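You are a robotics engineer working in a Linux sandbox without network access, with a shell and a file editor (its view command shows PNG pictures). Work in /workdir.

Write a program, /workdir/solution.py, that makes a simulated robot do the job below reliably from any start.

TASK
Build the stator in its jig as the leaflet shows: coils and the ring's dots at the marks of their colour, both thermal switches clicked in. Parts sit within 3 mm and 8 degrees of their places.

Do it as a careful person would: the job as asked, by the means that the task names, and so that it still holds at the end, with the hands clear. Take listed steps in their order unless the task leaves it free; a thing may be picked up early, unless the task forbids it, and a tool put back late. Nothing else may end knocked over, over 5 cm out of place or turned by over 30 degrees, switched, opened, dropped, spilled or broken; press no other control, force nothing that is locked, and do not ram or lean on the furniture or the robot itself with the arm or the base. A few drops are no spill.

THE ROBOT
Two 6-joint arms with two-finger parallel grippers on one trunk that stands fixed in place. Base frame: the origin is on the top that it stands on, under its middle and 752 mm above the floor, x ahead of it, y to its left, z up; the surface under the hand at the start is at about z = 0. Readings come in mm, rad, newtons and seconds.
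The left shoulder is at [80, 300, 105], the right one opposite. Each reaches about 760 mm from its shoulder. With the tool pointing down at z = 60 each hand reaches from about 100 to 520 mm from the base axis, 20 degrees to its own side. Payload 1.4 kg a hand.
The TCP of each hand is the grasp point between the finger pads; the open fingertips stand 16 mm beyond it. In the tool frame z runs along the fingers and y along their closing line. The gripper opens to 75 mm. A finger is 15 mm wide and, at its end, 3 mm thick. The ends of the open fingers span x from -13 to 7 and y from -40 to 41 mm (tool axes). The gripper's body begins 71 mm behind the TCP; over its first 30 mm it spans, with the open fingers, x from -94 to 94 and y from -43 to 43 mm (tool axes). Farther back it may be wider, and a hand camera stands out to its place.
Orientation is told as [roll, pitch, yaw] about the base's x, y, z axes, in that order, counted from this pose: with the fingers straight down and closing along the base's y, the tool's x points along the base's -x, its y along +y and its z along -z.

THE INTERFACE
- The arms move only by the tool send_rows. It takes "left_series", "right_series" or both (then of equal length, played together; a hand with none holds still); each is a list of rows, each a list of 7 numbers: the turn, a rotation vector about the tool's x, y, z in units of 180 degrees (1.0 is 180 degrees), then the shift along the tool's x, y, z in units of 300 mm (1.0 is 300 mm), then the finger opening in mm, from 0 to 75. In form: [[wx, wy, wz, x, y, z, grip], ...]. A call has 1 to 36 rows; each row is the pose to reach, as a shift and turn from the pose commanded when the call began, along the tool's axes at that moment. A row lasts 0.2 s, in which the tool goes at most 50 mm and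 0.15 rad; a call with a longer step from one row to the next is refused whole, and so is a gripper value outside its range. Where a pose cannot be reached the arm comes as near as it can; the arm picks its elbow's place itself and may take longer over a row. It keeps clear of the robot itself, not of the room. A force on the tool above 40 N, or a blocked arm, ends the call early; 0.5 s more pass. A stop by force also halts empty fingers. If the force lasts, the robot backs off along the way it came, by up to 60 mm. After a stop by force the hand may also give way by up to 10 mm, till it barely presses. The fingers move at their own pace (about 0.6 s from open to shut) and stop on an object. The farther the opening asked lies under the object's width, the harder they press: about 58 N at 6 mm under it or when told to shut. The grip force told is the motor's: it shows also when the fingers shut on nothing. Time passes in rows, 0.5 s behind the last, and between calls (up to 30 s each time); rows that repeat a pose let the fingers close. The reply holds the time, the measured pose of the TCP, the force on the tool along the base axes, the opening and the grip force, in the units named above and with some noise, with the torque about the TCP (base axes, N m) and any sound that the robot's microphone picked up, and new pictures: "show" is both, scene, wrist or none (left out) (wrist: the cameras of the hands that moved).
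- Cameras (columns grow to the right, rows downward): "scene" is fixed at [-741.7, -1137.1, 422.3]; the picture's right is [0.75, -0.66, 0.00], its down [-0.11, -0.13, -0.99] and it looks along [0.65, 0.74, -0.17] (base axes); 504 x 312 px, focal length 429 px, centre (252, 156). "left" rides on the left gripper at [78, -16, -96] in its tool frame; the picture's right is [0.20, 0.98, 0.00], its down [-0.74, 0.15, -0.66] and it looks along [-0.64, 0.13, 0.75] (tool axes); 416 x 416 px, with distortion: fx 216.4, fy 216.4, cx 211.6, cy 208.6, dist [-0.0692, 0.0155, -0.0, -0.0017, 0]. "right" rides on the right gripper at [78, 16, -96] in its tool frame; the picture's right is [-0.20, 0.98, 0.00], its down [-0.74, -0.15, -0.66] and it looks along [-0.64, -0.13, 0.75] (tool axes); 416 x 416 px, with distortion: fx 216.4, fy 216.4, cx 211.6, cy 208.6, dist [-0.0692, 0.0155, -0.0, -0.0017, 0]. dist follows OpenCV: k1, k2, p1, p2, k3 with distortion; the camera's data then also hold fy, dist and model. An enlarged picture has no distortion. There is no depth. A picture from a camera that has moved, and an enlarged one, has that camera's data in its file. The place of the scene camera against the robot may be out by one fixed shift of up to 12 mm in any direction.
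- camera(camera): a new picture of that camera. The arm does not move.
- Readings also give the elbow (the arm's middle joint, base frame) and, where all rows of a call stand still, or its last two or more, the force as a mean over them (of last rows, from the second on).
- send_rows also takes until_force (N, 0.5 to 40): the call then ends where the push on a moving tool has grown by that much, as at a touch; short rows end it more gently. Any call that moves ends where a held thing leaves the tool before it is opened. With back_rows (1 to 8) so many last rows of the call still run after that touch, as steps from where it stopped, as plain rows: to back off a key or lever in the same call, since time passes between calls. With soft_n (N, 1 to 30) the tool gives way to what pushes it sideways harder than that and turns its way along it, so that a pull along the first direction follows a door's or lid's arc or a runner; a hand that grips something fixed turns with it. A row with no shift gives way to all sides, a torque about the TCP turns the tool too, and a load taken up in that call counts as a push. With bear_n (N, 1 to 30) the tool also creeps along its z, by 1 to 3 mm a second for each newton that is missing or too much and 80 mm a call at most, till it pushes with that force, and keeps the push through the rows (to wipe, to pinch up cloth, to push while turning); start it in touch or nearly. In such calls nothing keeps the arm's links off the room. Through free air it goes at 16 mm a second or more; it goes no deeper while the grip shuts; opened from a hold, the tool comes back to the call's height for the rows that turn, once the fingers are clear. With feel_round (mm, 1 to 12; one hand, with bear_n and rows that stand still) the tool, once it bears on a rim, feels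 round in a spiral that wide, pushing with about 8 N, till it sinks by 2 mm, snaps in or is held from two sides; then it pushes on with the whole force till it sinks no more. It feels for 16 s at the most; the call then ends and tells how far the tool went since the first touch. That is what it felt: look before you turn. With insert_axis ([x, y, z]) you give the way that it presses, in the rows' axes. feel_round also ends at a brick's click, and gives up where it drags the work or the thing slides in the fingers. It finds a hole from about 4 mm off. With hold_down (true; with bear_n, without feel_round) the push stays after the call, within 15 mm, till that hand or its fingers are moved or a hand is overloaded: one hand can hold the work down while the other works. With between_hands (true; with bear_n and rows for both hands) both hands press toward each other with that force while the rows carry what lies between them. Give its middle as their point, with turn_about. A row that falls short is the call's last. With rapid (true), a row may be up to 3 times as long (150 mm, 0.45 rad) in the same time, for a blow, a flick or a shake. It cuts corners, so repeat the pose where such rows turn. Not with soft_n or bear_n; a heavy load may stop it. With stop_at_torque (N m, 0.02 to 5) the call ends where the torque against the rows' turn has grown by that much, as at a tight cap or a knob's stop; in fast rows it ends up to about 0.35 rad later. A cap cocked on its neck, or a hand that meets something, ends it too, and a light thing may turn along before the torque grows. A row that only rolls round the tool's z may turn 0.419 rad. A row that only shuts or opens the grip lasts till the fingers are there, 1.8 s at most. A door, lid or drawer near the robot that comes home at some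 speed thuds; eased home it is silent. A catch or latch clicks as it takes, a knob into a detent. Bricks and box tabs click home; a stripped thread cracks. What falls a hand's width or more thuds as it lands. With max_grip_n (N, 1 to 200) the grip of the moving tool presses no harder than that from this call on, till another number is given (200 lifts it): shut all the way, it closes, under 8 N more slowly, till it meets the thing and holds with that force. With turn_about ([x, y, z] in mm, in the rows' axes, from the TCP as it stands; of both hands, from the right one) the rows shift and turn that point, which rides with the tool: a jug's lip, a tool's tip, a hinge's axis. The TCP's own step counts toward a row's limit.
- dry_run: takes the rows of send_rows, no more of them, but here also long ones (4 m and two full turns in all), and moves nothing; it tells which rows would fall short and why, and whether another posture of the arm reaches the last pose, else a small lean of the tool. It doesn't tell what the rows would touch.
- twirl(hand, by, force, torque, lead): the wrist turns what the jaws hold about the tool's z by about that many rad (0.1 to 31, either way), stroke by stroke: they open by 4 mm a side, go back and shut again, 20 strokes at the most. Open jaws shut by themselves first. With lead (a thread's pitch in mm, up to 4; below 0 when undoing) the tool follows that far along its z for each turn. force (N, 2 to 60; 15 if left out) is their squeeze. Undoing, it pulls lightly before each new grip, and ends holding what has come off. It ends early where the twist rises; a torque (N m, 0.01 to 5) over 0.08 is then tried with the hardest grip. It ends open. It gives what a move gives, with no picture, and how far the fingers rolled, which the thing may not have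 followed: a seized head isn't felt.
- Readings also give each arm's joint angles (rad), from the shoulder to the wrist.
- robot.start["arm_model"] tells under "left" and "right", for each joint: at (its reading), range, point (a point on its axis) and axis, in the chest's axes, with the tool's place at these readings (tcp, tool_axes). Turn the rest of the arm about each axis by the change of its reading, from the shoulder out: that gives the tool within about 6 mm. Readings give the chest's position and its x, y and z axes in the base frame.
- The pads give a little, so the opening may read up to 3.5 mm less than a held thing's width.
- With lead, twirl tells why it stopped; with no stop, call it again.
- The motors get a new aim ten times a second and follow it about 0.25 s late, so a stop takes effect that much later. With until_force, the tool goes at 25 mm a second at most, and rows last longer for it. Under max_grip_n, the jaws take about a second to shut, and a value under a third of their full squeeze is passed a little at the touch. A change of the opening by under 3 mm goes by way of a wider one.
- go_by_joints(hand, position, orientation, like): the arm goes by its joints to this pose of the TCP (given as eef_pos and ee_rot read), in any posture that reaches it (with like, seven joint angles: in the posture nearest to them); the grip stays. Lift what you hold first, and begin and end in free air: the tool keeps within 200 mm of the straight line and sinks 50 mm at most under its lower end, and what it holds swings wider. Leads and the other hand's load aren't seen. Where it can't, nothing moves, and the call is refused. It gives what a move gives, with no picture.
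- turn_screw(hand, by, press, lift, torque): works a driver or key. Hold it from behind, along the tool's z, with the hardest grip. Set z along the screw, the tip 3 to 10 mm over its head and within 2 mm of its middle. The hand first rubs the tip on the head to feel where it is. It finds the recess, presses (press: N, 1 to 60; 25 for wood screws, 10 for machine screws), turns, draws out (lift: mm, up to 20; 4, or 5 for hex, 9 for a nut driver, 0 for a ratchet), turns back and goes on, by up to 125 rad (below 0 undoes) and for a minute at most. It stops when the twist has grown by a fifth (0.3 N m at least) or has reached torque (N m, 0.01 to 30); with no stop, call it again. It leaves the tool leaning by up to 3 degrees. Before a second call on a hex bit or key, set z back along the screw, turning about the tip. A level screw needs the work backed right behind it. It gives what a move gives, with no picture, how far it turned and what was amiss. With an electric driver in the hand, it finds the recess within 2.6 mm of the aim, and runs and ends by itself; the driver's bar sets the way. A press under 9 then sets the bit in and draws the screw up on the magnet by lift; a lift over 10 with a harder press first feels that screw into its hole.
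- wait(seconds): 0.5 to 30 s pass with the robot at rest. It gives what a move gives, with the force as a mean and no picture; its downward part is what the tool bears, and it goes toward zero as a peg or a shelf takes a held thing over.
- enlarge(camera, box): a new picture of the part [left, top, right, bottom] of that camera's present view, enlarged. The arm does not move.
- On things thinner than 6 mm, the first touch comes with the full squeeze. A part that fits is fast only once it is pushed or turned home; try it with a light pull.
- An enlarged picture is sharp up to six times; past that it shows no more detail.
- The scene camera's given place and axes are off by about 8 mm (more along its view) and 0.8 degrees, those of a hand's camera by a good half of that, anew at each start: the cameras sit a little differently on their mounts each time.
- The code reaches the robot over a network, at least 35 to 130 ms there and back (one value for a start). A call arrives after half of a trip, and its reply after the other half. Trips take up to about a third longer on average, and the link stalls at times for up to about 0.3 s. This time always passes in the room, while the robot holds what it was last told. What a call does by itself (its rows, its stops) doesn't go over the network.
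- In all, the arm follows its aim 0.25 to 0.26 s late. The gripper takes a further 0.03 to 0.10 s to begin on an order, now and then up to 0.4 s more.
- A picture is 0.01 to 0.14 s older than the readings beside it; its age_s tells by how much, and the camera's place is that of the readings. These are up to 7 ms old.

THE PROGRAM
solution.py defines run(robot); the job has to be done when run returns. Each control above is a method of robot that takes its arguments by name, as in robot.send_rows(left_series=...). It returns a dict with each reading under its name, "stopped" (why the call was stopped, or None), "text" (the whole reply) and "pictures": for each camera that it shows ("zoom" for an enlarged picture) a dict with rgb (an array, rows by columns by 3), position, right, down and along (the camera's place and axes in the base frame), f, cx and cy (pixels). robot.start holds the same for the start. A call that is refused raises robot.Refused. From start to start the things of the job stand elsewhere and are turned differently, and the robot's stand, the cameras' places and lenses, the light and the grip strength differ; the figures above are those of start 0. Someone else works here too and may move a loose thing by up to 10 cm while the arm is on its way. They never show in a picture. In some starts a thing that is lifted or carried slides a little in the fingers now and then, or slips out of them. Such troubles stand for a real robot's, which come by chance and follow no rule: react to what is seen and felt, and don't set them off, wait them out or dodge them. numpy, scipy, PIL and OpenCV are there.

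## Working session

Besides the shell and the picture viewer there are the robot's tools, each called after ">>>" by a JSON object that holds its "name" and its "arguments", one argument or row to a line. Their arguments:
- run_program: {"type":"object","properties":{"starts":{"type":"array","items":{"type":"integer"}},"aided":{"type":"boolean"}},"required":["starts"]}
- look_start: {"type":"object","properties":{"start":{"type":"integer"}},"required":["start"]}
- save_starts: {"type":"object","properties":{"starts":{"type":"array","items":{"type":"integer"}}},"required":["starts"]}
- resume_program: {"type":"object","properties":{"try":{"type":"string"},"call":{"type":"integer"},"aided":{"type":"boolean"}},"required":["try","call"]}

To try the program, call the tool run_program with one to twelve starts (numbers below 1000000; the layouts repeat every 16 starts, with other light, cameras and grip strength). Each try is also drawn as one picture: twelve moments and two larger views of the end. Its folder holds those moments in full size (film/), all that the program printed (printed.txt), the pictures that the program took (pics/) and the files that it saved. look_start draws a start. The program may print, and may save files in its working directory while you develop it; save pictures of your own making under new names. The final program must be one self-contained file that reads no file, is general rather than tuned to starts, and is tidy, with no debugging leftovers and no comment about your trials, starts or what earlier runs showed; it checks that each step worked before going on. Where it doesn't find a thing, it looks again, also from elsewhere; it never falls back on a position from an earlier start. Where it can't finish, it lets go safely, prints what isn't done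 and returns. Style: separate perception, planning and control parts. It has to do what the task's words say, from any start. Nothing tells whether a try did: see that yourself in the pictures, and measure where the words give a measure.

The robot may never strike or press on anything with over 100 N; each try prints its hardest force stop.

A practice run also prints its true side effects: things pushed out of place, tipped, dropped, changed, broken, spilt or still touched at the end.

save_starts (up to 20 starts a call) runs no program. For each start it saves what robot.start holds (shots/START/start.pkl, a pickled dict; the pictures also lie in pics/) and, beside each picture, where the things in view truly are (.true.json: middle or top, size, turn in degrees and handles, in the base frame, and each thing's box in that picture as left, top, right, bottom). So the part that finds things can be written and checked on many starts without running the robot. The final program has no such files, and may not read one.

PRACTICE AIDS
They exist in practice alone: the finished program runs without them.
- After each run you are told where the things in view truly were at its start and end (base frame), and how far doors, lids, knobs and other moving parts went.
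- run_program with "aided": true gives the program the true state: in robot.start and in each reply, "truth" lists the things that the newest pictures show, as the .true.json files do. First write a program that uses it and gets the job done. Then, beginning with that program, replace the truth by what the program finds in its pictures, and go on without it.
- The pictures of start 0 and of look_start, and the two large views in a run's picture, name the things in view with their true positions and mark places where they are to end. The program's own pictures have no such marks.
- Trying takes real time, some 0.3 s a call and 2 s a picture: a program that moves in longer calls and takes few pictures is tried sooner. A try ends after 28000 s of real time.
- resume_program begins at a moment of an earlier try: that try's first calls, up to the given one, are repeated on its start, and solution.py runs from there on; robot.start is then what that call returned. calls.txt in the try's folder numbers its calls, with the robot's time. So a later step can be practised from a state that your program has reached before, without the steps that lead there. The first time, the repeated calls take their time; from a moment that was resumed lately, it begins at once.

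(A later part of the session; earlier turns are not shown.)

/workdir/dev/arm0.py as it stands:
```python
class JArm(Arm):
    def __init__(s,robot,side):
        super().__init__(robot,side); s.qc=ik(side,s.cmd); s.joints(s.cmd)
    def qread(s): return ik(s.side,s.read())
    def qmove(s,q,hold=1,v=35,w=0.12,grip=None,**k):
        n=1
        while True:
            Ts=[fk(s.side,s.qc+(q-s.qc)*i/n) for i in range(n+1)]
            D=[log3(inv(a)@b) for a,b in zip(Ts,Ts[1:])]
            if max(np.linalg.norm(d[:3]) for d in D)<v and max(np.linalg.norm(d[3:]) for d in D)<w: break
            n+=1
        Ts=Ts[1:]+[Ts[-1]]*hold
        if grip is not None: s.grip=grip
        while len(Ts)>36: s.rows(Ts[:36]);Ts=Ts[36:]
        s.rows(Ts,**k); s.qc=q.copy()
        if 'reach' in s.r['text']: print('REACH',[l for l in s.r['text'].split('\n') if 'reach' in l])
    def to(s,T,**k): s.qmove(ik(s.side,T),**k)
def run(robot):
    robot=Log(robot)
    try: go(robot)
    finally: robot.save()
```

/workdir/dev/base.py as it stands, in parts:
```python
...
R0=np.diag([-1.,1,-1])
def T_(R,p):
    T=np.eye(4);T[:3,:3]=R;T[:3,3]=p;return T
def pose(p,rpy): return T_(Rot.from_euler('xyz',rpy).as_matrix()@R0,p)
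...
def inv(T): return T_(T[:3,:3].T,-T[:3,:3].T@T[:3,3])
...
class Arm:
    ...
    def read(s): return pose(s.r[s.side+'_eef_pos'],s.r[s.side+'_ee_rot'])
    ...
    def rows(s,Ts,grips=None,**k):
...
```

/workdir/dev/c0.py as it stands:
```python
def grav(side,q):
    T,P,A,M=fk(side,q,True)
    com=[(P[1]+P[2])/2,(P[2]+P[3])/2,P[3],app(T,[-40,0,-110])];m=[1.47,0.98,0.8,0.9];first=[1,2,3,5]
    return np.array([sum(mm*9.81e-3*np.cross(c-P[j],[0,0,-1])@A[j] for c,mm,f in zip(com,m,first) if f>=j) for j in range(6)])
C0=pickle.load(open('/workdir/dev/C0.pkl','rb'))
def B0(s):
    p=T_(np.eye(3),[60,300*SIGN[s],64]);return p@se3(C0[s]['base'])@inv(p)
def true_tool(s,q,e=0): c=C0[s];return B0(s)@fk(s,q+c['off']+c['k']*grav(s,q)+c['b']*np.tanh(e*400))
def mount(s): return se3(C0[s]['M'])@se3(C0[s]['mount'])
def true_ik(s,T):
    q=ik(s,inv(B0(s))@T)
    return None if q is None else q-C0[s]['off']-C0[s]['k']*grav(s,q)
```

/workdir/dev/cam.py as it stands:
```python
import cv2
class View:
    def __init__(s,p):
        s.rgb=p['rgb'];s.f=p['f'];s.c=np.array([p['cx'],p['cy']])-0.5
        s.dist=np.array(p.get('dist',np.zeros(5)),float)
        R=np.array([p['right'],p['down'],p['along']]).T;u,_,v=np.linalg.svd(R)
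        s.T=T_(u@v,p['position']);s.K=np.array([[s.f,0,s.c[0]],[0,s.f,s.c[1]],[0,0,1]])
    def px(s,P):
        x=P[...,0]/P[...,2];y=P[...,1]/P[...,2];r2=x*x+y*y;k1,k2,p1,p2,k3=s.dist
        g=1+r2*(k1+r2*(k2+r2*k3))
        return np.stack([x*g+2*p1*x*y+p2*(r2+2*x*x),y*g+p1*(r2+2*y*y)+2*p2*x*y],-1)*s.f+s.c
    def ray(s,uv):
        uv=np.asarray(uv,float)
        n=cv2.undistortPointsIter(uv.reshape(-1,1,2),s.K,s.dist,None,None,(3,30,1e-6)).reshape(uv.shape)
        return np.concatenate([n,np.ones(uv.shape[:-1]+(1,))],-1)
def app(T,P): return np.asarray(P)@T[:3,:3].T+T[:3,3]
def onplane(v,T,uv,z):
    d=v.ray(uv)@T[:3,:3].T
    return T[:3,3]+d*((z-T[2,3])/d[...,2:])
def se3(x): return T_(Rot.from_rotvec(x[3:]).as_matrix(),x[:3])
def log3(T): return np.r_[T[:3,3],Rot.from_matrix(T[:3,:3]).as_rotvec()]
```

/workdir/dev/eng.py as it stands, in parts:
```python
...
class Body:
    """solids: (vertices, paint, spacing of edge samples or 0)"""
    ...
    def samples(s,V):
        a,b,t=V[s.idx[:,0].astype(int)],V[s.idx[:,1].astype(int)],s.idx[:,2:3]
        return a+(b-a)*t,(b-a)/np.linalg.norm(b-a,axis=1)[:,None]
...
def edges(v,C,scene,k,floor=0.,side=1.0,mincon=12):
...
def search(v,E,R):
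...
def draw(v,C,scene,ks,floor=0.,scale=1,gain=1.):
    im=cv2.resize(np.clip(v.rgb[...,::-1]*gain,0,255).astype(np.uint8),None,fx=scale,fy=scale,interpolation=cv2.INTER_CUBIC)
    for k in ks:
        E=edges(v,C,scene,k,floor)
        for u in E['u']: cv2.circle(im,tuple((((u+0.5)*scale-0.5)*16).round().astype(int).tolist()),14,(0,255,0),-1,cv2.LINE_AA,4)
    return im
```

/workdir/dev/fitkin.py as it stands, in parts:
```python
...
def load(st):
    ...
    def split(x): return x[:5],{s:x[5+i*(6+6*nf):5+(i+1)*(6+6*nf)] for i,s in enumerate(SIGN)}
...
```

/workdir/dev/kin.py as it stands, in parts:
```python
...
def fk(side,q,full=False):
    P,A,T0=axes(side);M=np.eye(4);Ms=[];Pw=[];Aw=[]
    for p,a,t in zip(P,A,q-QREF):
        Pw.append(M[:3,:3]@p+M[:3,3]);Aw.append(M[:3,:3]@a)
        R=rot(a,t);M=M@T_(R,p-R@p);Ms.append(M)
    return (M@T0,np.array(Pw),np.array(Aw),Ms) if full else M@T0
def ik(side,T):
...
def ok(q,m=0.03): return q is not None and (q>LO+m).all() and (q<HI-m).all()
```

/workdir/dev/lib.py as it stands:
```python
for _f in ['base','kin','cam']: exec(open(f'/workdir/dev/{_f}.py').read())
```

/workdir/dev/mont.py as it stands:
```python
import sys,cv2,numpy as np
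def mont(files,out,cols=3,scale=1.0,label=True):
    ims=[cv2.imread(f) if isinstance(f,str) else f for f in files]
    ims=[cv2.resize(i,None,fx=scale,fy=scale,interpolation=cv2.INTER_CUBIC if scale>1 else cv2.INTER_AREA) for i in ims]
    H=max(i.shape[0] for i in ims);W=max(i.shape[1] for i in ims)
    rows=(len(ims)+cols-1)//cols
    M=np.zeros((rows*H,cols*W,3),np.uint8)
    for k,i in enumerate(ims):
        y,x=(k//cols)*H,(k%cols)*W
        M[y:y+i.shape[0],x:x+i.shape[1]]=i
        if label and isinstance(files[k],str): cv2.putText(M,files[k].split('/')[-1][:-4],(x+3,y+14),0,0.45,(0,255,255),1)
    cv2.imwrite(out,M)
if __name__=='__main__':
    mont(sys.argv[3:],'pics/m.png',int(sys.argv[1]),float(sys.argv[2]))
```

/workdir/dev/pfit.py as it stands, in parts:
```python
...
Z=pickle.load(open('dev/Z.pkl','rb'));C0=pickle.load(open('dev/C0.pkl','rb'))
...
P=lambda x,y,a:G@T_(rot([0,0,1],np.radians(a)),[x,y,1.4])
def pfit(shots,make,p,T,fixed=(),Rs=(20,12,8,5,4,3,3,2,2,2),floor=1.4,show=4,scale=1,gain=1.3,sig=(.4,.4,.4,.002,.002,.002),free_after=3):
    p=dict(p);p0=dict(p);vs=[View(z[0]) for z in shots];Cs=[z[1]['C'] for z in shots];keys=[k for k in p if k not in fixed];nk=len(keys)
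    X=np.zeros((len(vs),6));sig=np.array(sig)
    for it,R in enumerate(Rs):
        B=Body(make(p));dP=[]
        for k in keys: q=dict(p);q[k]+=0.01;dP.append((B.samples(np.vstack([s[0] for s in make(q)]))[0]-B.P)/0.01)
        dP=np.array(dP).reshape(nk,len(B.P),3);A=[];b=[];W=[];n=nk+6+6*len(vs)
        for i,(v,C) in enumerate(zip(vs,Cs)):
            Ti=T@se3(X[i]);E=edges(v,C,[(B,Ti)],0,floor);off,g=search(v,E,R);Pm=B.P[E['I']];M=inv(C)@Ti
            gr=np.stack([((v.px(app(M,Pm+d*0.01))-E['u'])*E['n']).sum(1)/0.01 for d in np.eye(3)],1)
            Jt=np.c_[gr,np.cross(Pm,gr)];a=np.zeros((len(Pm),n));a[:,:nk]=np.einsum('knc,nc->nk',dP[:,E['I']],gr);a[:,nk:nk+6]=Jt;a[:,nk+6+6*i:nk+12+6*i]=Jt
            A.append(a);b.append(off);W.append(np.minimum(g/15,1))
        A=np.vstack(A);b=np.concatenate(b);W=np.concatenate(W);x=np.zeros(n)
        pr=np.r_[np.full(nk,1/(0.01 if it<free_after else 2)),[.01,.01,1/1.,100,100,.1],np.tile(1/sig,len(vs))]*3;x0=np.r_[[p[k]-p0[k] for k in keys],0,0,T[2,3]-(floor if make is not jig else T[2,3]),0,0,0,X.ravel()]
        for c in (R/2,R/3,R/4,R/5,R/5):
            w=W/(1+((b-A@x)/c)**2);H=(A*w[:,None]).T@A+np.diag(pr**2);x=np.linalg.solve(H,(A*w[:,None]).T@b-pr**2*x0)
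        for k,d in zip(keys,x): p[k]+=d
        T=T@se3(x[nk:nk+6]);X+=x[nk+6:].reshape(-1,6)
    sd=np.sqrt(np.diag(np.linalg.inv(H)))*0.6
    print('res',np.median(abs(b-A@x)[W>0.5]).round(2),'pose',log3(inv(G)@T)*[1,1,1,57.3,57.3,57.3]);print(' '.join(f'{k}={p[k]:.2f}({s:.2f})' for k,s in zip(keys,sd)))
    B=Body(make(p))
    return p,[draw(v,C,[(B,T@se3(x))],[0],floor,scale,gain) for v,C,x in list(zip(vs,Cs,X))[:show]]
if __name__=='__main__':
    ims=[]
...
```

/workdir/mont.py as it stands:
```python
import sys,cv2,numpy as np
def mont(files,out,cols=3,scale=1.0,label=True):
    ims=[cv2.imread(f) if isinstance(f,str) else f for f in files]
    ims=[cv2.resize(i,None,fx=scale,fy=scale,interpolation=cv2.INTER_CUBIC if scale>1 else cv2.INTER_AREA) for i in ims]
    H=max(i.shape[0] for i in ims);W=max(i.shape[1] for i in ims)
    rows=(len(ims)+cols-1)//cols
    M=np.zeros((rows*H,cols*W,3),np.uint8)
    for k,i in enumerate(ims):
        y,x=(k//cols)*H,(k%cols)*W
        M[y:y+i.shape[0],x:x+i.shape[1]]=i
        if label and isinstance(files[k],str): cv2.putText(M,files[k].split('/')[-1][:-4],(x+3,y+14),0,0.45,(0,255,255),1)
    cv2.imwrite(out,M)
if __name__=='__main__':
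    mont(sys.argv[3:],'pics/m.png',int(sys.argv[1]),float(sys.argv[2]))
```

View /workdir/pics/m.png

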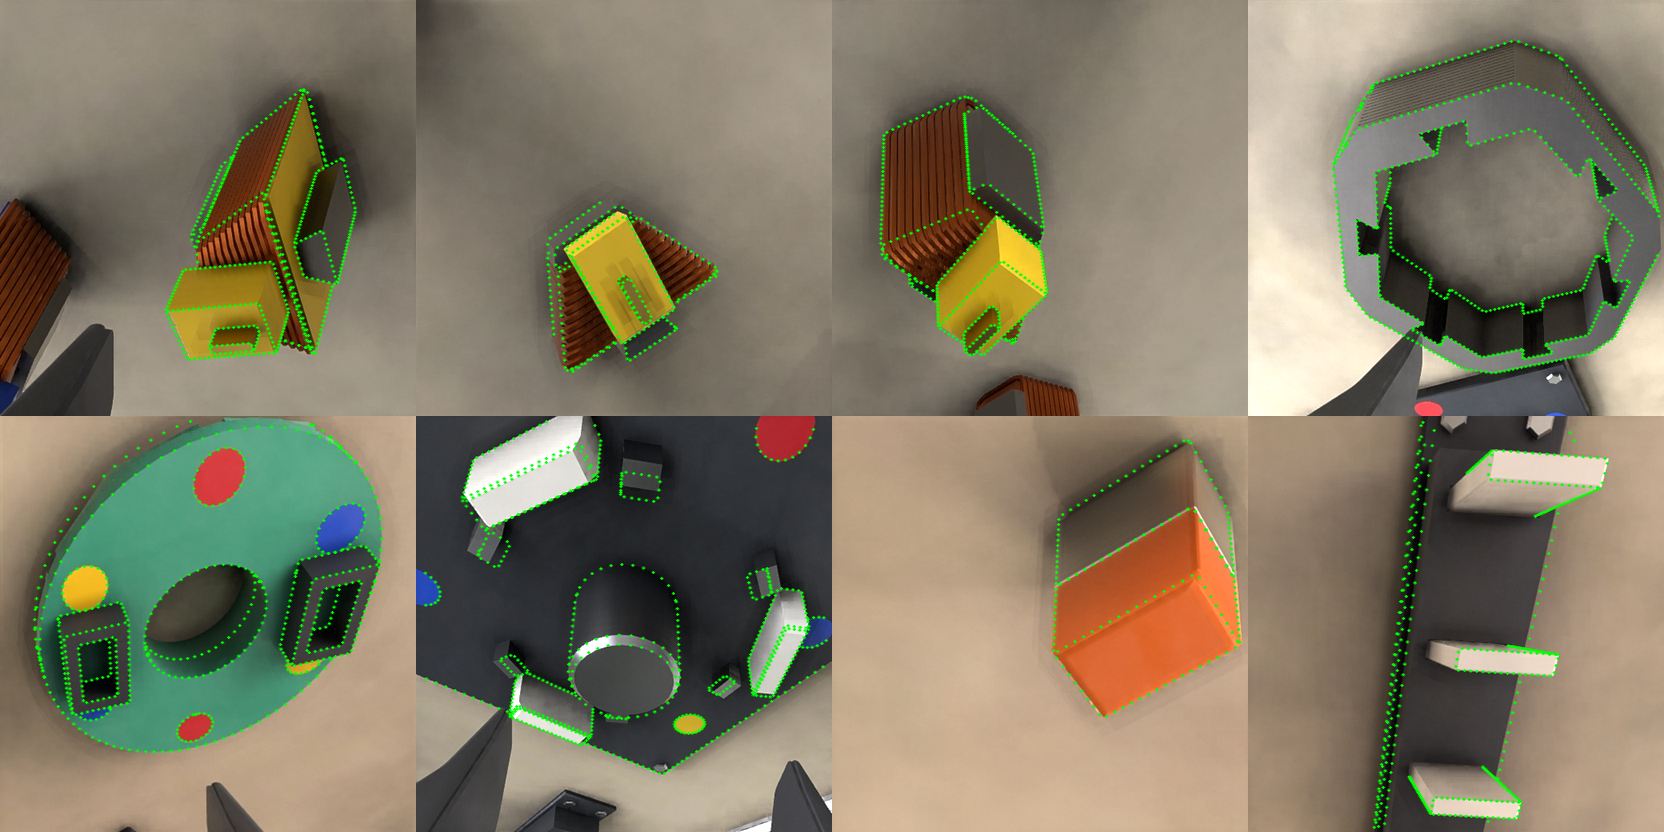

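```bash
cd /workdir
cat > dev/e4.py <<'E'
def go(robot):
    def zoom(A,P,size,tag,**x):
        C=true_tool(A.side,A.qread(),A.qc-A.qread())@mount(A.side);p=app(inv(C),P);u=p[:2]/p[2]
        u=u*(1-0.0692*(u@u)+0.0155*(u@u)**2)*216.4+[211.6,208.6];h=size/2/p[2]*216.4
        h=max(h,35);u=np.clip(u,h,416-h)
        robot.extra={'side':A.side,'tag':tag,'C':C,'P':P,**x}
        robot.enlarge(camera=A.side,box=[int(u[0]-h),int(u[1]-h),int(u[0]+h),int(u[1]+h)])
    def to(A,p,r,**k):
        q=true_ik(A.side,pose(p,r));assert ok(q),(p,r,q);A.qmove(q,hold=2,**k)
    L=JArm(robot,'left');R=JArm(robot,'right')
    to(L,[330,220,140],[0,0,-.5],grip=30)
    to(R,[300,-200,140],[0,0,1.0])
    to(R,[310,-50,90],[0,-0.35,1.57])
    for y in [0,-0.8,-1.57,0.7]:
        to(L,[320,130,110],[0,0,y]);T=true_tool('left',L.qread(),L.qc-L.qread());zoom(R,app(T,[0,0,-25]),120,'hand',tool=T,w=L.r['left_width'])
    to(L,[330,260,140],[0,0,0],grip=75)
    to(R,[310,-70,55],[0,-0.5,1.57]);zoom(R,[333,30,25],120,'jig')
    to(R,[300,-150,110],[0,0,1.57])
    to(R,[215,-215,100],[0,-.4,1.8]);to(R,[215,-215,45],[0,-.5,1.8]);zoom(R,[186,-118,12],90,'ring')
    to(R,[215,-215,100],[0,-.2,1.]);to(R,[230,-320,100],[0,0,0.5]);to(R,[230,-320,35],[0,-.45,0.5]);zoom(R,[286,-293,12],40,'switch');zoom(R,[393,-270,30],80,'wedge')
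    to(R,[300,-320,130],[0,0,0])
    to(L,[250,370,130],[0,0,-1.3]);to(L,[265,345,45],[0,-.5,-1.3]);zoom(L,[287,255,32],80,'coil');to(L,[250,370,130],[0,0,-1.3])
    to(L,[330,430,130],[0,0,-1.]);to(L,[350,420,90],[0,-.4,-1.05]);zoom(L,[408,321,32],80,'coil2');zoom(L,[341,316,32],80,'coil2');to(L,[330,430,130],[0,0,-1.])
E
cat dev/base.py dev/kin.py dev/cam.py dev/arm0.py dev/c0.py dev/e4.py > solution.py
```

```text
(no output)
```

>>> {"name": "run_program", "arguments": {
  "starts": [0]
}}

```text
start 0: the program ran to its end; ended at 54 s after 35 calls; force stops 0; side effects: none; picture: runs/007_start0/film.png
truly, at the start (base frame, mm): stator yoke middle [411.0, 198.0, 14.0], turned -94.0 degrees; red coil middle [177.0, 90.0, 32.0], turned 35.0 degrees; slot wedge middle [400.0, -130.0, 33.0], turned 0.0 degrees; yellow coil middle [402.0, 425.0, 32.0], turned 76.0 degrees; slot wedge middle [400.0, -166.0, 33.0], turned 0.0 degrees; blue coil middle [204.0, 248.0, 32.0], turned 138.0 degrees; slot wedge middle [400.0, -202.0, 33.0], turned 0.0 degrees; red coil middle [397.0, 333.0, 32.0], turned -31.0 degrees; slot wedge middle [400.0, -238.0, 33.0], turned 0.0 degrees; yellow coil middle [280.0, 263.0, 32.0], turned -1.0 degrees; slot wedge middle [400.0, -274.0, 33.0], turned 0.0 degrees; blue coil middle [330.0, 326.0, 32.0], turned 78.0 degrees; slot wedge middle [400.0, -310.0, 33.0], turned 0.0 degrees; link ring middle [188.0, -112.0, 12.0], turned -120.0 degrees; thermal switch middle [293.0, -284.0, 12.0], turned 45.0 degrees; wire spool middle [700.0, -420.0, 50.0], turned -82.0 degrees
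truly, at the end (base frame, mm): stator yoke middle [411.0, 198.0, 14.0], turned -94.0 degrees; red coil middle [177.0, 90.0, 32.0], turned 35.0 degrees; slot wedge middle [400.0, -130.0, 33.0], turned 0.0 degrees; yellow coil middle [402.0, 425.0, 32.0], turned 76.0 degrees; slot wedge middle [400.0, -166.0, 33.0], turned 0.0 degrees; blue coil middle [204.0, 248.0, 32.0], turned 138.0 degrees; slot wedge middle [400.0, -202.0, 33.0], turned 0.0 degrees; red coil middle [397.0, 333.0, 32.0], turned -31.0 degrees; slot wedge middle [400.0, -238.0, 33.0], turned 0.0 degrees; yellow coil middle [280.0, 263.0, 32.0], turned -1.0 degrees; slot wedge middle [400.0, -274.0, 33.0], turned 0.0 degrees; blue coil middle [330.0, 326.0, 32.0], turned 78.0 degrees; slot wedge middle [400.0, -310.0, 33.0], turned 0.0 degrees; link ring middle [188.0, -112.0, 12.0], turned -120.0 degrees; thermal switch middle [288.0, -163.0, 12.0], turned -88.0 degrees; thermal switch middle [293.0, -284.0, 12.0], turned 45.0 degrees
```

```bash
cd /workdir; cat > dev/t.py <<'E'
exec(open('/workdir/dev/lib.py').read())
from mont import mont
import glob
log=pickle.load(open(sorted(glob.glob('runs/*/log.pkl'))[-1],'rb'))
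Z={};ims=[]
for n,k,r,t,x in log:
    if n=='enlarge': Z.setdefault(x['tag'],[]).append((r['pictures']['zoom'],x));ims.append(np.clip(r['pictures']['zoom']['rgb'][::-1,::-1,::-1]*1.3,0,255).astype(np.uint8))
pickle.dump(Z,open('dev/Z2.pkl','wb'))
mont(ims,'pics/m.png',4,1.0)
E
python3 dev/t.py
```

```text
(no output)
```

View /workdir/pics/m.png

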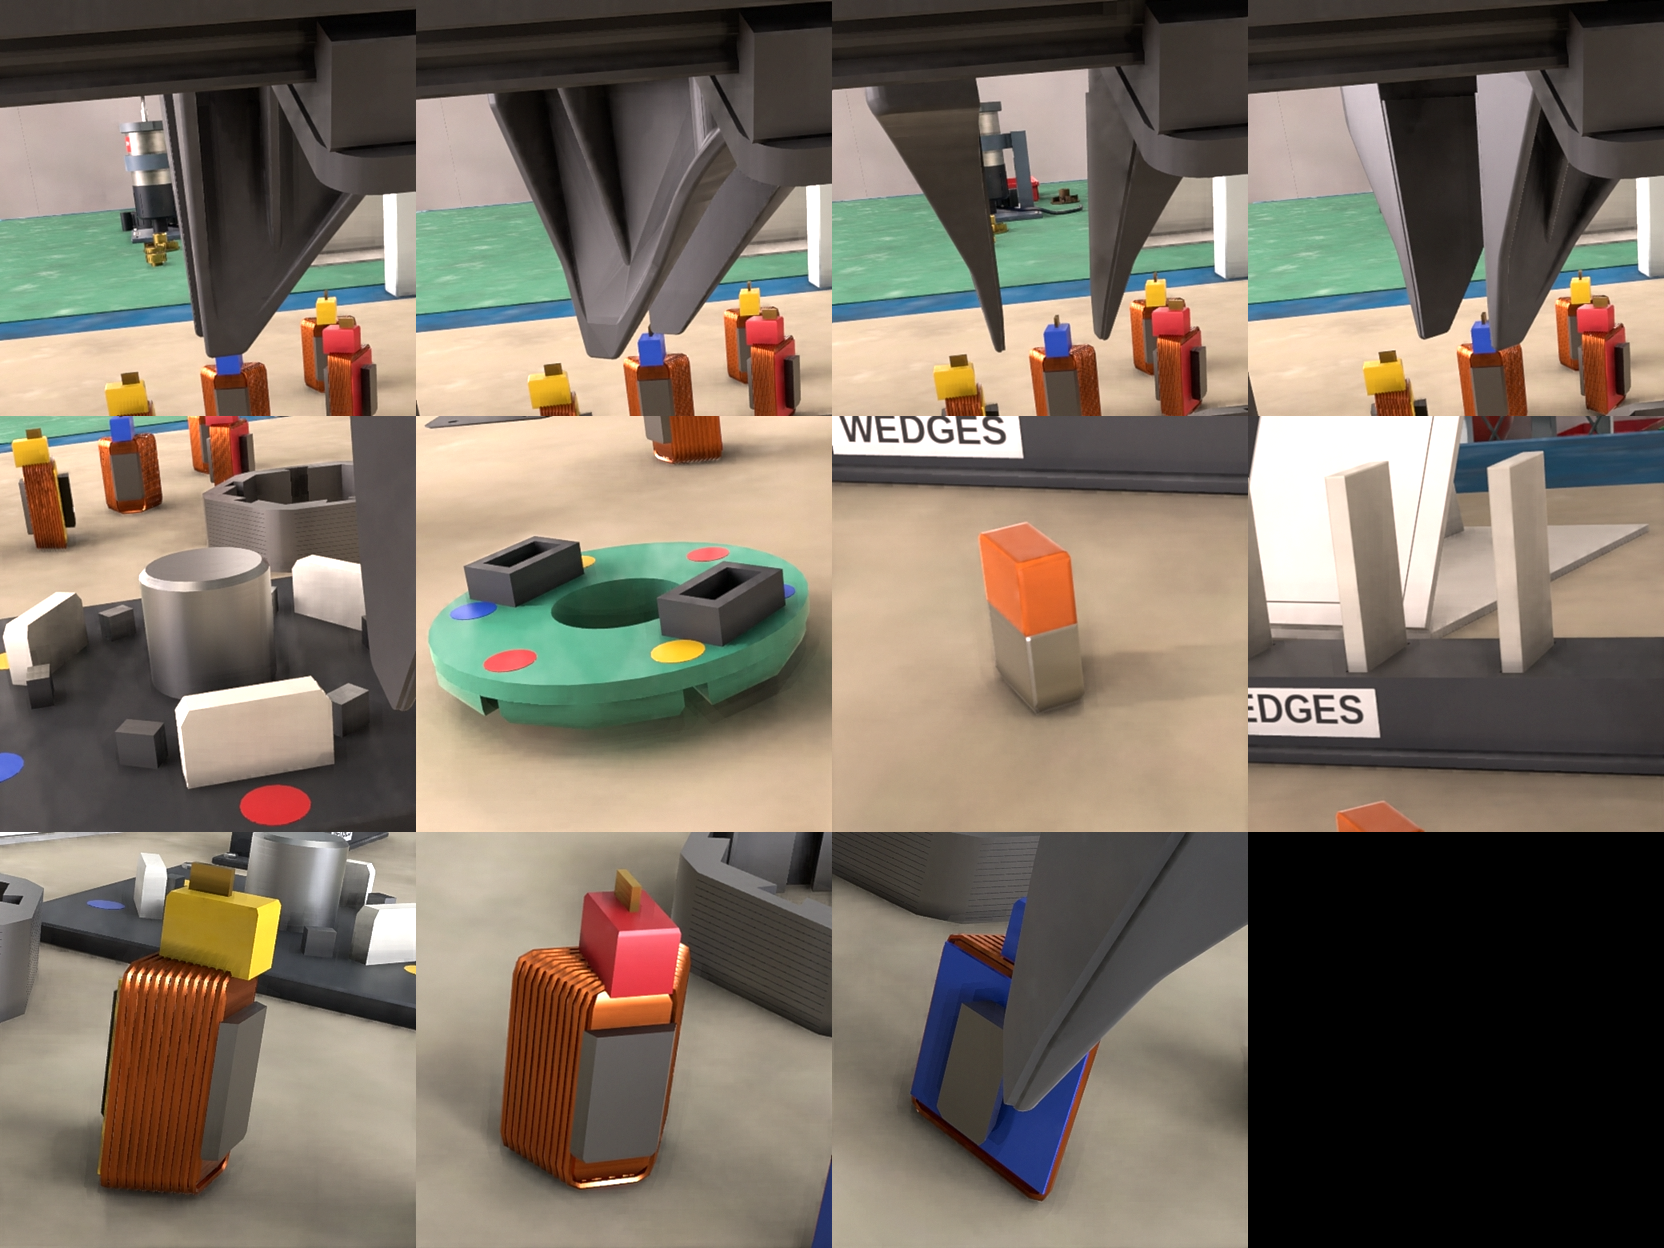

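```bash
cd /workdir; cat > dev/ffit.py <<'E'
exec(open('/workdir/dev/pfit.py').read().split("if __name__")[0]);exec(open('/workdir/dev/c0.py').read())
Z2=pickle.load(open('dev/Z2.pkl','rb'))
def fingers(p,w):
    S=[]
    lv=[(p['z0'],p['a0'],p['b0'],p['t0'],p['i0']),(p['z1'],p['a1'],p['b1'],p['t1'],p['i1']),(p['z2'],p['a2'],p['b2'],p['t2'],p['i2'])]
    for s in (1,-1):
        for lo,hi in zip(lv,lv[1:]):
            V=np.array([[x,s*(w/2+y),z] for z,a,b,t,i in (lo,hi) for x,y in ((a,i),(b,i),(b,t),(a,t))])
            S.append((V,'finger',1.5))
    return S
PF=dict(z0=16,a0=-7,b0=5,t0=3,i0=0,z1=-10,a1=-22,b1=6,t1=8,i1=0,z2=-55,a2=-55,b2=8,t2=28,i2=0)
log=pickle.load(open('runs/006_start0/log.pkl','rb'));shots=[]
for i,(n,k,r,t,x) in enumerate(log):
    if n=='enlarge' and x['tag'].startswith('finger'):
        s=x['side'];shots.append((View(r['pictures']['zoom']),mount(s),log[i-1][2][s+'_width'],int(s=='right')))
print([s[2] for s in shots])
for z,x in Z2['hand']: shots.append((View(z),inv(x['tool'])@x['C'],x['w'],2))
p=dict(PF);keys=[k for k in p if k not in('z0','z2','i0')];nk=len(keys);X=np.zeros((3,6));sig=np.array([[1,1,1,.003,.003,.005]]*2+[[.5,.5,.5,.002,.002,.005]])
Up=T_(R0,[0,0,300])
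for it,R in enumerate([15,15,12,10,8,6,5,4,3,3,2,2]):
    A=[];b=[];W=[];n=nk+18
    for v,C,w,g_ in shots:
        B=Body(fingers(p,w));dP=[]
        for k in keys: q=dict(p);q[k]+=0.01;dP.append((B.samples(np.vstack([s[0] for s in fingers(q,w)]))[0]-B.P)/0.01)
        dP=np.array(dP);Ti=se3(X[g_]);E=edges(v,Up@C,[(B,Up@Ti)],0);m=(E['pa']==0)|(E['pb']==0);m&=B.P[E['I'],2]>-45;E={k:a[m] for k,a in E.items()}
        off,g=search(v,E,R);Pm=B.P[E['I']];M=inv(C)@Ti
        gr=np.stack([((v.px(app(M,Pm+d*0.01))-E['u'])*E['n']).sum(1)/0.01 for d in np.eye(3)],1)
        a=np.zeros((len(Pm),n));a[:,:nk]=np.einsum('knc,nc->nk',dP[:,E['I']],gr);a[:,nk+6*g_:nk+6*g_+6]=np.c_[gr,np.cross(Pm,gr)]
        A.append(a);b.append(off);W.append(np.minimum(g/15,1))
    A=np.vstack(A);b=np.concatenate(b);W=np.concatenate(W);x=np.zeros(n)
    pr=np.r_[np.full(nk,1/4),1/sig.ravel()]*3;x0=np.r_[[p[k]-PF[k] for k in keys],X.ravel()]
    for c in (R/2,R/3,R/4,R/5,R/5):
        w=W/(1+((b-A@x)/c)**2);H=(A*w[:,None]).T@A+np.diag(pr**2);x=np.linalg.solve(H,(A*w[:,None]).T@b-pr**2*x0)
    for k,d in zip(keys,x): p[k]+=d
    X+=x[nk:].reshape(-1,6)
print(np.median(abs(b-A@x)[W>.5]),{k:round(float(v),2) for k,v in p.items()});print(X*[1,1,1,57.3,57.3,57.3])
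mont([draw(v,Up@C,[(Body(fingers(p,w)),Up@se3(X[g_]))],[0],gain=1.3) for v,C,w,g_ in [shots[i] for i in (0,2,5,7,8,9,10,11)]],'pics/m.png',4,1)
E
python3 dev/ffit.py
```

```text
[75.2, 39.8, 12.0, 0.1, 74.9, 40.1, 12.3, 0.0]
0.3984735089072002 {'z0': 16.0, 'a0': -3.16, 'b0': 6.06, 't0': 3.03, 'i0': 0.0, 'z1': -11.47, 'a1': -27.97, 'b1': 7.06, 't1': 7.05, 'i1': 0.65, 'z2': -55.0, 'a2': -64.29, 'b2': 6.38, 't2': 25.51, 'i2': 3.13}
[[-0.902 -0.306 -0.072  0.003  0.01  -0.091]
 [-0.652  0.25  -0.031 -0.001  0.015 -0.019]
 [ 0.218 -0.647 -0.255  0.009  0.013  0.085]]
```

View /workdir/pics/m.png

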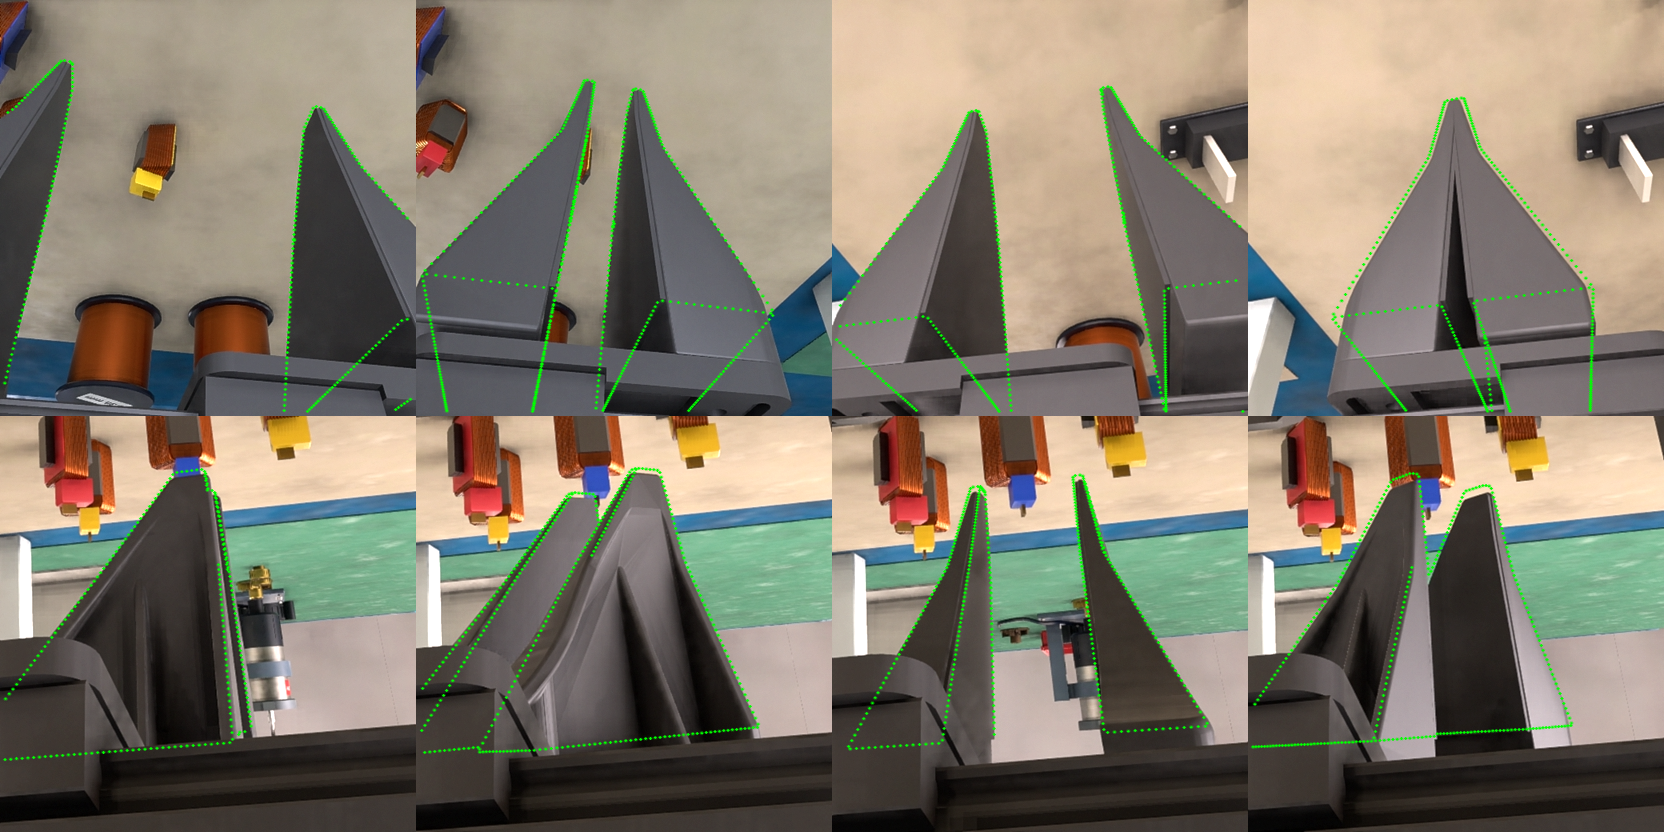

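```bash
cd /workdir; sed -i "s/if k not in('z0','z2','i0')/if k not in('z2',)/; s/x\['tag'\].startswith('finger'):/x['tag'].startswith('finger') and x['tag']!='finger0':/; s/(0,2,5,7,8,9,10,11)/(0,2,4,5,6,7,8,9)/" dev/ffit.py; python3 dev/ffit.py
cat > dev/e5.py <<'E'
def go(robot):
    rng=np.random.default_rng(1);out=[]
    A=JArm(robot,'left')
    DB=np.radians([.4,.65,.65,.45,.5,.48])
    def play(Q,**k): A.rows([fk('left',q) for q in Q],**k);A.qc=Q[-1].copy()
    def rec(tag,qt):
        out.append((tag,qt,A.qc.copy(),A.qread(),A.read()[:3,3]-fk('left',qt)[:3,3]))
    for base in [pose([330,60,120],[0,0,-.7]),pose([300,-40,110],[0,0,-2.])]:
      A.to(base)
      for i in range(8):
        for mode in ['ff','dith','dith2','slow']:
            T=base.copy();T[:3,3]+=rng.uniform(-4,4,3);qt=ik('left',T)
            if mode=='ff':
                for it in range(3):
                    e=qt-A.qread();play([qt+DB*np.sign(e)*(abs(e)>0.0007)]*2);rec('ff%d'%it,qt)
            if mode=='slow':
                q0=A.qread();e=qt-q0;play([q0+e*t+DB*np.sign(e) for t in np.linspace(0,1,7)]);rec('slow',qt)
            if mode=='dith':
                play([qt+DB*a*(-1)**k for k,a in enumerate(np.linspace(3,0.6,12))]+[qt]);rec('dith',qt)
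            if mode=='dith2':
                play([qt+DB*a*(-1)**k for k,a in enumerate(np.linspace(2,0.7,8)) for _ in range(2)]+[qt]);rec('dith2',qt)
    pickle.dump(out,open('out.pkl','wb'))
    for tag in ['ff0','ff1','ff2','slow','dith','dith2']:
        O=[o for o in out if o[0]==tag];E=np.array([o[4] for o in O]);Q=np.degrees([o[3]-o[1] for o in O])
        print(tag,E.mean(0).round(2),E.std(0).round(2),Q.mean(0).round(2),Q.std(0).round(2))
E
cat dev/base.py dev/kin.py dev/cam.py dev/arm0.py dev/c0.py dev/e5.py > solution.py
```

```text
[75.2, 39.8, 12.0, 74.9, 40.1, 12.3]
0.3325798866171096 {'z0': 14.05, 'a0': -4.61, 'b0': 6.73, 't0': 2.86, 'i0': -0.15, 'z1': -11.8, 'a1': -28.01, 'b1': 6.91, 't1': 7.15, 'i1': 0.65, 'z2': -55.0, 'a2': -64.52, 'b2': 6.58, 't2': 25.25, 'i2': 3.12}
[[-0.829 -0.337  0.101  0.017  0.012 -0.094]
 [-0.578  0.288  0.184 -0.017  0.025  0.009]
 [ 0.165 -0.658 -0.019  0.006  0.009  0.093]]
```

>>> {"name": "run_program", "arguments": {
  "starts": [0,5]
}}

```text
start 0: the program crashed; ended at 7 s after 6 calls; force stops 0; side effects: none; picture: runs/008_start0/film.png
truly, at the start (base frame, mm): stator yoke middle [411.0, 198.0, 14.0], turned -94.0 degrees; red coil middle [177.0, 90.0, 32.0], turned 35.0 degrees; slot wedge middle [400.0, -130.0, 33.0], turned 0.0 degrees; yellow coil middle [402.0, 425.0, 32.0], turned 76.0 degrees; slot wedge middle [400.0, -166.0, 33.0], turned 0.0 degrees; blue coil middle [204.0, 248.0, 32.0], turned 138.0 degrees; slot wedge middle [400.0, -202.0, 33.0], turned 0.0 degrees; red coil middle [397.0, 333.0, 32.0], turned -31.0 degrees; slot wedge middle [400.0, -238.0, 33.0], turned 0.0 degrees; yellow coil middle [280.0, 263.0, 32.0], turned -1.0 degrees; slot wedge middle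 [400.0, -274.0, 33.0], turned 0.0 degrees; blue coil middle [330.0, 326.0, 32.0], turned 78.0 degrees; slot wedge middle [400.0, -310.0, 33.0], turned 0.0 degrees; link ring middle [188.0, -112.0, 12.0], turned -120.0 degrees; thermal switch middle [293.0, -284.0, 12.0], turned 45.0 degrees; wire spool middle [700.0, -420.0, 50.0], turned -82.0 degrees
truly, at the end (base frame, mm): stator yoke middle [411.0, 198.0, 14.0], turned -94.0 degrees; red coil middle [177.0, 90.0, 32.0], turned 35.0 degrees; slot wedge middle [400.0, -130.0, 33.0], turned 0.0 degrees; yellow coil middle [402.0, 425.0, 32.0], turned 76.0 degrees; slot wedge middle [400.0, -166.0, 33.0], turned 0.0 degrees; blue coil middle [204.0, 248.0, 32.0], turned 138.0 degrees; slot wedge middle [400.0, -202.0, 33.0], turned 0.0 degrees; red coil middle [397.0, 333.0, 32.0], turned -31.0 degrees; slot wedge middle [400.0, -238.0, 33.0], turned 0.0 degrees; yellow coil middle [280.0, 263.0, 32.0], turned -1.0 degrees; slot wedge middle [400.0, -274.0, 33.0], turned 0.0 degrees; blue coil middle [330.0, 326.0, 32.0], turned 78.0 degrees; slot wedge middle [400.0, -310.0, 33.0], turned 0.0 degrees; link ring middle [188.0, -112.0, 12.0], turned -120.0 degrees; thermal switch middle [293.0, -284.0, 12.0], turned 45.0 degrees; leaflet middle [616.0, -20.0, 133.0], turned -98.0 degrees
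Traceback (most recent call last):
  File "solution.py", line 115, in run
    try: go(robot)
         ~~^^^^^^^
  File "solution.py", line 147, in go
    play([qt+DB*a*(-1)**k for k,a in enumerate(np.linspace(3,0.6,12))]+[qt]);rec('dith',qt)
    ~~~~^^^^^^^^^^^^^^^^^^^^^^^^^^^^^^^^^^^^^^^^^^^^^^^^^^^^^^^^^^^^^^^^^^^^
  File "solution.py", line 133, in play
    def play(Q,**k): A.rows([fk('left',q) for q in Q],**k);A.qc=Q[-1].copy()
                     ~~~~~~^^^^^^^^^^^^^^^^^^^^^^^^^^^^^^^
  File "solution.py", line 27, in rows
    s.r=s.robot.send_rows(**{s.side+'_series':rows},**k); s.cmd=Ts[-1]
        ~~~~~~~~~~~~~~~~~^^^^^^^^^^^^^^^^^^^^^^^^^^^^^^^
  File "solution.py", line 13, in f
    t=time.time(); r=getattr(s.r,n)(**k); s.log.append((n,k,r,time.time()-t,dict(s.extra))); return r
                     ~~~~~~~~~~~~~~^^^^^
Refused: row 2 steps farther than a row can; nothing moved

start 5: the program crashed; ended at 7 s after 6 calls; force stops 0; side effects: none; picture: runs/008_start5/film.png
truly, at the start (base frame, mm): stator yoke middle [390.0, 284.0, 14.0], turned -16.0 degrees; red coil middle [107.0, 111.0, 32.0], turned 17.0 degrees; slot wedge middle [400.0, -80.0, 33.0], turned 0.0 degrees; yellow coil middle [498.0, 439.0, 32.0], turned -176.0 degrees; slot wedge middle [400.0, -116.0, 33.0], turned 0.0 degrees; blue coil middle [226.0, 406.0, 32.0], turned -142.0 degrees; slot wedge middle [400.0, -152.0, 33.0], turned 0.0 degrees; red coil middle [393.0, 439.0, 32.0], turned -107.0 degrees; slot wedge middle [400.0, -188.0, 33.0], turned 0.0 degrees; yellow coil middle [239.0, 301.0, 32.0], turned -15.0 degrees; slot wedge middle [400.0, -224.0, 33.0], turned 0.0 degrees; blue coil middle [233.0, 536.0, 32.0], turned 28.0 degrees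; slot wedge middle [400.0, -260.0, 33.0], turned 0.0 degrees; thermal switch middle [220.0, -115.0, 12.0], turned 137.0 degrees; thermal switch middle [334.0, -197.0, 12.0], turned 63.0 degrees; leaflet middle [624.0, 139.0, 133.0], turned -88.0 degrees
truly, at the end (base frame, mm): stator yoke middle [390.0, 284.0, 14.0], turned -16.0 degrees; red coil middle [107.0, 111.0, 32.0], turned 17.0 degrees; slot wedge middle [400.0, -80.0, 33.0], turned 0.0 degrees; yellow coil middle [498.0, 439.0, 32.0], turned -176.0 degrees; slot wedge middle [400.0, -116.0, 33.0], turned 0.0 degrees; blue coil middle [226.0, 406.0, 32.0], turned -142.0 degrees; slot wedge middle [400.0, -152.0, 33.0], turned 0.0 degrees; red coil middle [393.0, 439.0, 32.0], turned -107.0 degrees; slot wedge middle [400.0, -188.0, 33.0], turned 0.0 degrees; yellow coil middle [239.0, 301.0, 32.0], turned -15.0 degrees; slot wedge middle [400.0, -224.0, 33.0], turned 0.0 degrees; blue coil middle [233.0, 536.0, 32.0], turned 28.0 degrees; slot wedge middle [400.0, -260.0, 33.0], turned 0.0 degrees; thermal switch middle [220.0, -115.0, 12.0], turned 137.0 degrees; thermal switch middle [334.0, -197.0, 12.0], turned 63.0 degrees; leaflet middle [624.0, 139.0, 133.0], turned -88.0 degrees
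Traceback (most recent call last):
  File "solution.py", line 115, in run
    try: go(robot)
         ~~^^^^^^^
  File "solution.py", line 147, in go
    play([qt+DB*a*(-1)**k for k,a in enumerate(np.linspace(3,0.6,12))]+[qt]);rec('dith',qt)
    ~~~~^^^^^^^^^^^^^^^^^^^^^^^^^^^^^^^^^^^^^^^^^^^^^^^^^^^^^^^^^^^^^^^^^^^^
  File "solution.py", line 133, in play
    def play(Q,**k): A.rows([fk('left',q) for q in Q],**k);A.qc=Q[-1].copy()
                     ~~~~~~^^^^^^^^^^^^^^^^^^^^^^^^^^^^^^^
  File "solution.py", line 27, in rows
    s.r=s.robot.send_rows(**{s.side+'_series':rows},**k); s.cmd=Ts[-1]
        ~~~~~~~~~~~~~~~~~^^^^^^^^^^^^^^^^^^^^^^^^^^^^^^^
  File "solution.py", line 13, in f
    t=time.time(); r=getattr(s.r,n)(**k); s.log.append((n,k,r,time.time()-t,dict(s.extra))); return r
                     ~~~~~~~~~~~~~~^^^^^
Refused: row 2 steps farther than a row can; nothing moved
```

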